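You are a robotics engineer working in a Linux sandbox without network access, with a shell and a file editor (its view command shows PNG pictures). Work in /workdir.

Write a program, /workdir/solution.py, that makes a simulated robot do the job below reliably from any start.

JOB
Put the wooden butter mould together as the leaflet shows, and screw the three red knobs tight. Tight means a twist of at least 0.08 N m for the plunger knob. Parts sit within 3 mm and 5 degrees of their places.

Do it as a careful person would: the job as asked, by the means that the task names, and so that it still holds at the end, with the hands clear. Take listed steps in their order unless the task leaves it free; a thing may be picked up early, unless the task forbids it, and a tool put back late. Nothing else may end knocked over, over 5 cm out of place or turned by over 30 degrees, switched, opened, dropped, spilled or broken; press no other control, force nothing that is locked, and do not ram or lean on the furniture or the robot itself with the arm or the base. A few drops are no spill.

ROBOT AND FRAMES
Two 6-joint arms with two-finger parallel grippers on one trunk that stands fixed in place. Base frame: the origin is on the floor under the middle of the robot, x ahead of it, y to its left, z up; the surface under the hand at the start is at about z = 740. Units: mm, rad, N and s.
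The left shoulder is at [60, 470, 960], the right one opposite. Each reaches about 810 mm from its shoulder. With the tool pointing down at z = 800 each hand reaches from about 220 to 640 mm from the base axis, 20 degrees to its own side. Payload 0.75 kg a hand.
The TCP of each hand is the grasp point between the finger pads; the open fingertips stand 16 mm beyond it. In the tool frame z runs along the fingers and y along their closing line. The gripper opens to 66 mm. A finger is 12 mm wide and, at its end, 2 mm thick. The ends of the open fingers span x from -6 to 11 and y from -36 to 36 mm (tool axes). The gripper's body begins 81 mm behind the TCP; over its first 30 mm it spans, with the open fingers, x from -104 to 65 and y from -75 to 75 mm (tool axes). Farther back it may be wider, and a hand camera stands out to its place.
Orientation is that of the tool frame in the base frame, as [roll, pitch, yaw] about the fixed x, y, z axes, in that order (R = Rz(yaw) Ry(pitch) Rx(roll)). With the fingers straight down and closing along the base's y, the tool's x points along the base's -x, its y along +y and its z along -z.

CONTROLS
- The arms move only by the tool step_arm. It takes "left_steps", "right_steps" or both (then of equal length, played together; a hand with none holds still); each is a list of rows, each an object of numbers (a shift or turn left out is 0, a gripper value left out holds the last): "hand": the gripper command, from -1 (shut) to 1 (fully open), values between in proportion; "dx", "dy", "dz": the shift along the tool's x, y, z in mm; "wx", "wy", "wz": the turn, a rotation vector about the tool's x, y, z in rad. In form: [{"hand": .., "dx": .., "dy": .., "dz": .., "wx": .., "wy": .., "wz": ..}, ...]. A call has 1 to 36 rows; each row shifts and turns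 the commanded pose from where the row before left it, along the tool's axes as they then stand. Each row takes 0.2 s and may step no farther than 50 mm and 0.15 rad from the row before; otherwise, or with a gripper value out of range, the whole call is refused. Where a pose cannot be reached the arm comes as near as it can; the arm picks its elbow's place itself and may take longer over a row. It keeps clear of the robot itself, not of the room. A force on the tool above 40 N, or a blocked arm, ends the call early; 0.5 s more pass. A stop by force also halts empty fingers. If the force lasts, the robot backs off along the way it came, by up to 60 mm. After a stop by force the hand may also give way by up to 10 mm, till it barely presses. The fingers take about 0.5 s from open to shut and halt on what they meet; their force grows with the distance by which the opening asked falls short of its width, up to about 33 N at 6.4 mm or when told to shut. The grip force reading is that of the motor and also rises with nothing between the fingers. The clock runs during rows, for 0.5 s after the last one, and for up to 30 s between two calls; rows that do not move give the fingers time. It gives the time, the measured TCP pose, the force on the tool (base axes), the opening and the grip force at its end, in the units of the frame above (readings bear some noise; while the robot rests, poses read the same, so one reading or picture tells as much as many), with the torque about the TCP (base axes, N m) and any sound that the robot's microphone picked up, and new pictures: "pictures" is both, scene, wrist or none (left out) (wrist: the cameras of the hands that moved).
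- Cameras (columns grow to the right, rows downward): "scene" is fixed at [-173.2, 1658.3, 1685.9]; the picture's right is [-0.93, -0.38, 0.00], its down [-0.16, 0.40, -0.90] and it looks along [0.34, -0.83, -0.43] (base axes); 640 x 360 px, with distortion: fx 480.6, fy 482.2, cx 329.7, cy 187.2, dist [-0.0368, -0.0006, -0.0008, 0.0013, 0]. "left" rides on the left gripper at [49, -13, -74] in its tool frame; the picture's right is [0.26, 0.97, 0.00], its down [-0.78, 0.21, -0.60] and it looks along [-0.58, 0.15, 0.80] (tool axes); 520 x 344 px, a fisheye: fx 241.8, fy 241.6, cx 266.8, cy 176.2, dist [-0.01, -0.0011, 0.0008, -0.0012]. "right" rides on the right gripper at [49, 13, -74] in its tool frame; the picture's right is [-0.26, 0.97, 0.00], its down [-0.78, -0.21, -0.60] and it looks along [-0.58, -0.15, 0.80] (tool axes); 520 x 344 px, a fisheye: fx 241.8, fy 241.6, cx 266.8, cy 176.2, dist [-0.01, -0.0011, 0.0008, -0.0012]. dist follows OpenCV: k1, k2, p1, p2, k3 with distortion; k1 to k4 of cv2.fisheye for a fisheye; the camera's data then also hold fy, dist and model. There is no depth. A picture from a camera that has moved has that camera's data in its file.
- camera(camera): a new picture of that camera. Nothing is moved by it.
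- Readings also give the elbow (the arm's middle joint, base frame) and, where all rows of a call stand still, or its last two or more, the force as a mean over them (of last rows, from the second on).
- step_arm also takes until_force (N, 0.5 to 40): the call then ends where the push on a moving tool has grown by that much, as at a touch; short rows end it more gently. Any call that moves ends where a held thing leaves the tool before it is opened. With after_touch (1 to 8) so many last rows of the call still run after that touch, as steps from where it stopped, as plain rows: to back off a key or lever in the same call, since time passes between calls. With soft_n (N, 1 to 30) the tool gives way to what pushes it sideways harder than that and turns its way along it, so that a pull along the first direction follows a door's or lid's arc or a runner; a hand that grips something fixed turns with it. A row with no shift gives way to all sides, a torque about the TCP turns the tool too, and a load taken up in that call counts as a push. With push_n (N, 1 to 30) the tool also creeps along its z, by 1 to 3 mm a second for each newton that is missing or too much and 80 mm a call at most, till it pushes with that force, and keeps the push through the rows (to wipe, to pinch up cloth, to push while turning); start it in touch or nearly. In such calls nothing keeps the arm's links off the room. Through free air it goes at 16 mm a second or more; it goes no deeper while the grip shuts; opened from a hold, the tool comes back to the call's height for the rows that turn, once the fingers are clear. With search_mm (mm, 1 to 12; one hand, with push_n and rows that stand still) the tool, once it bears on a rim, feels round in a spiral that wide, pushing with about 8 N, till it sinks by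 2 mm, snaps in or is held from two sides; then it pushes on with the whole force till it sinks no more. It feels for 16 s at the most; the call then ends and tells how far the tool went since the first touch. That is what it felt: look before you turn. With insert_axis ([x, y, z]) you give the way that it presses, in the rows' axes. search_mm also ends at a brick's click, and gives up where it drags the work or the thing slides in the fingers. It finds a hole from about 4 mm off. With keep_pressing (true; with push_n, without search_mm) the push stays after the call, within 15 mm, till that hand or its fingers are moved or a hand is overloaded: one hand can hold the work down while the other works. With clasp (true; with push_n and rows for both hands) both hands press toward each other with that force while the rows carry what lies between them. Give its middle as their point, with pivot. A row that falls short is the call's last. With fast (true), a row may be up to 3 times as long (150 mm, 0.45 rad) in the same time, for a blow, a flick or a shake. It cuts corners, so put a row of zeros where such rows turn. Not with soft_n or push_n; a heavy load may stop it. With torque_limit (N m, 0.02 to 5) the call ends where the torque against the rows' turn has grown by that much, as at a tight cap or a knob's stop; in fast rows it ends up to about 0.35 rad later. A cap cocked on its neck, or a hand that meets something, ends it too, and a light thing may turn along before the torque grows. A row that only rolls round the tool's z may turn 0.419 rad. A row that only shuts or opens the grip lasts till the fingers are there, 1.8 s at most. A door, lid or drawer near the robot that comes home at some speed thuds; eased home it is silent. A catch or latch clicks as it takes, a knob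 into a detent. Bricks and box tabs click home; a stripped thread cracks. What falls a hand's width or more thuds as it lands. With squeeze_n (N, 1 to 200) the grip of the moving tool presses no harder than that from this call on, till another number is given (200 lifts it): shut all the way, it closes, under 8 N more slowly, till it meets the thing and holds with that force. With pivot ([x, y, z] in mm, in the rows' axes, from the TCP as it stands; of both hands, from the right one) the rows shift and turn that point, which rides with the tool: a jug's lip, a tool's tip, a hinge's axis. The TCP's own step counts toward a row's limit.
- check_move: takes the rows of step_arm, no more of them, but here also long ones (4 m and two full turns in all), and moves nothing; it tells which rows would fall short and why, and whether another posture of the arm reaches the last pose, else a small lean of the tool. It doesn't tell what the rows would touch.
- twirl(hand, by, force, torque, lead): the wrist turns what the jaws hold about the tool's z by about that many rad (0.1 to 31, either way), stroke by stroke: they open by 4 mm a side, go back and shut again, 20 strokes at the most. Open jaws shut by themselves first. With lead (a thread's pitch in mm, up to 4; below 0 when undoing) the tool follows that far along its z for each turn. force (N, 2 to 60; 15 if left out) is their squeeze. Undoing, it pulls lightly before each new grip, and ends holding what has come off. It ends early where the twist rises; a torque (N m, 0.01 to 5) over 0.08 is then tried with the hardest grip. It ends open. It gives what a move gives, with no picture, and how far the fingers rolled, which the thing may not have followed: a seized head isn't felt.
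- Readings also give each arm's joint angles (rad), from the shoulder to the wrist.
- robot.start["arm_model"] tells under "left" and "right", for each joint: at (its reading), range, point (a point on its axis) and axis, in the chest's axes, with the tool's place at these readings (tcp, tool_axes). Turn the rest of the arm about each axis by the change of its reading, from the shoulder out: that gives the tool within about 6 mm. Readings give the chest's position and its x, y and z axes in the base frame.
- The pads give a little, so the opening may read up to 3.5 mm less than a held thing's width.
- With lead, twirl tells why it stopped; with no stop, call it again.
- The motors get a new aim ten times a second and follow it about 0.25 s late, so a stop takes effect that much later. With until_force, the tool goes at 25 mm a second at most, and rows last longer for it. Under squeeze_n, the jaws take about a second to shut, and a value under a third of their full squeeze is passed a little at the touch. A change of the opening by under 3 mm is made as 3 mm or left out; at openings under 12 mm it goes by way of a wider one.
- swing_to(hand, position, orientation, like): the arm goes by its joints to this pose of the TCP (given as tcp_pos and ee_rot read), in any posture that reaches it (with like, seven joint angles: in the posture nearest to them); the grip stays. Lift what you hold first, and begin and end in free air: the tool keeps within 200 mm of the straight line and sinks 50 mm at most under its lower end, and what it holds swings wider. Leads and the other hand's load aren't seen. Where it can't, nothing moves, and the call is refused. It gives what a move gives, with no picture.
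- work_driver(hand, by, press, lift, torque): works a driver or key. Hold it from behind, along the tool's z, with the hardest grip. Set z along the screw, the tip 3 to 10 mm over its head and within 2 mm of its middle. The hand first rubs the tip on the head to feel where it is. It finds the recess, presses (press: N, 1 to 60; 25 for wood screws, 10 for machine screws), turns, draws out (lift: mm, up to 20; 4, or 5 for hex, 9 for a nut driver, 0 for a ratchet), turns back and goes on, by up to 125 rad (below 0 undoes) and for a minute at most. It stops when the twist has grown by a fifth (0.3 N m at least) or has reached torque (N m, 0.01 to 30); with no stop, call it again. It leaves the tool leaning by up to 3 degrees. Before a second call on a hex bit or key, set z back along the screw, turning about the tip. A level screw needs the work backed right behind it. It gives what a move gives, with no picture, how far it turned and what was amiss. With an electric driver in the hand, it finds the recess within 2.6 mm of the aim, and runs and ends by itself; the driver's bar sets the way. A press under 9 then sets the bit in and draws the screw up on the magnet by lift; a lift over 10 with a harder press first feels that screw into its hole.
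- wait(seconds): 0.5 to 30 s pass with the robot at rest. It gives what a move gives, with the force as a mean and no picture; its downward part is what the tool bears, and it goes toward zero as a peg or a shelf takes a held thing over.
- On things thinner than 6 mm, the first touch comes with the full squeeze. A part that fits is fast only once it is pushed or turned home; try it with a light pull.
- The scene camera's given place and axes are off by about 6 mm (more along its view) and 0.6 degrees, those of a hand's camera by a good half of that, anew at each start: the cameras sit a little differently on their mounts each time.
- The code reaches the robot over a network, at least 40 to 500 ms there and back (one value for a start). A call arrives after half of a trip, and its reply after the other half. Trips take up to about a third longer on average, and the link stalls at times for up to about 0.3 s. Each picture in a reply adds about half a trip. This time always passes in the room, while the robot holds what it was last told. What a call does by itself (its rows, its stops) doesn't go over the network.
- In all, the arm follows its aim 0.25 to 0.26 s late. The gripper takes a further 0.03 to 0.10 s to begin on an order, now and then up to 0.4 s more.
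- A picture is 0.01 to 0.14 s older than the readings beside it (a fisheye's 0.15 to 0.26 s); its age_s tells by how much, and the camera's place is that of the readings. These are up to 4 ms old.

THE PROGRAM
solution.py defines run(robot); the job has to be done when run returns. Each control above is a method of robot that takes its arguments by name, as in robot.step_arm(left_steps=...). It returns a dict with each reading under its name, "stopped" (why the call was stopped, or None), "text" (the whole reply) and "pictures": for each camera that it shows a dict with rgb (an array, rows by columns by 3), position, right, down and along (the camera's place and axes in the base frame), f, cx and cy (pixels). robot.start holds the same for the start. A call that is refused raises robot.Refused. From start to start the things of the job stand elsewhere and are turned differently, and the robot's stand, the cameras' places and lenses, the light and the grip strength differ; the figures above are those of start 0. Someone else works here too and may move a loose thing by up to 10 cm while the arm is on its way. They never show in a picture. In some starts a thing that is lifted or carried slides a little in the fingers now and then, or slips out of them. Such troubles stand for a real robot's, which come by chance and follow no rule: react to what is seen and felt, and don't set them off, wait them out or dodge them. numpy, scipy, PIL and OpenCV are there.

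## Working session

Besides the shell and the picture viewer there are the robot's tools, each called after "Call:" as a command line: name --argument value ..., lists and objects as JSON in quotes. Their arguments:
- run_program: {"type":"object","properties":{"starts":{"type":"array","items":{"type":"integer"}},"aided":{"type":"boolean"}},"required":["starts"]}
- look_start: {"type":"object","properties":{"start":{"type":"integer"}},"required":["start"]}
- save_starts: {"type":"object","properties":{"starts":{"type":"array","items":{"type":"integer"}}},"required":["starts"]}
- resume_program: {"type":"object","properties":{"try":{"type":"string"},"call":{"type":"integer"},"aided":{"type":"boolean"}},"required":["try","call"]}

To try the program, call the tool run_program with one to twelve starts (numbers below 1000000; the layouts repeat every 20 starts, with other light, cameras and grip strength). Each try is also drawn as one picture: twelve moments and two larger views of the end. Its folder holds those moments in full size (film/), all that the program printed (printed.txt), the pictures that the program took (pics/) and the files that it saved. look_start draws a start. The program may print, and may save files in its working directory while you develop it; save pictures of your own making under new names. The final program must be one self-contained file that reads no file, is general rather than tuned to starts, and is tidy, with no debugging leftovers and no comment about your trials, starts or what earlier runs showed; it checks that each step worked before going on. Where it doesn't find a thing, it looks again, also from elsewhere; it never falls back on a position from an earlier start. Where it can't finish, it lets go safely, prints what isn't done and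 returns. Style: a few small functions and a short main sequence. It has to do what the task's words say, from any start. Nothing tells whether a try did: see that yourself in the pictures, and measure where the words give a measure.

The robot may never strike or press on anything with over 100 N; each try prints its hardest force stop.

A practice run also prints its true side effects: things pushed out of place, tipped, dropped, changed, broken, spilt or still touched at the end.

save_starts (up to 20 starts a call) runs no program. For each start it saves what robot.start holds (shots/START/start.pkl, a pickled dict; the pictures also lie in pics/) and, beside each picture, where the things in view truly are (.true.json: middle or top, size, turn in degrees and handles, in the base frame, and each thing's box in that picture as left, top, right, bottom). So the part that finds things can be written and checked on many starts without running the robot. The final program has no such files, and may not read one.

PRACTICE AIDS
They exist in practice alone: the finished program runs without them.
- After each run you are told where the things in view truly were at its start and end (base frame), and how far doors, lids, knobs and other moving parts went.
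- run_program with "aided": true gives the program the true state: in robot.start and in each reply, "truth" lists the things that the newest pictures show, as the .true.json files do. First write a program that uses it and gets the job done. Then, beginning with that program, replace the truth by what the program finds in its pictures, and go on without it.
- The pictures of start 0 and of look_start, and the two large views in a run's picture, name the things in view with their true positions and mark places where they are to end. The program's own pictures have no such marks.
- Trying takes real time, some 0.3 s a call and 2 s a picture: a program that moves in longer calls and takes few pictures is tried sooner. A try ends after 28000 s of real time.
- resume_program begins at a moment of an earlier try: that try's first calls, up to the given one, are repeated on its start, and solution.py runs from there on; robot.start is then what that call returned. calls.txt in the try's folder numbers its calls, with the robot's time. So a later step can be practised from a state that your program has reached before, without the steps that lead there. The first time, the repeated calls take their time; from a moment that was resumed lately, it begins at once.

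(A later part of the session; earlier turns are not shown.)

```bash
cd /workdir && cmp solution.py dev/final_046.py && echo identical && python3 -m py_compile solution.py && echo compiles && wc -l solution.py && grep -n -i -E "truth|open\(|imwrite|pickle|np\.save|np\.load|debug" solution.py | head
```

```text
identical
compiles
1864 solution.py
```

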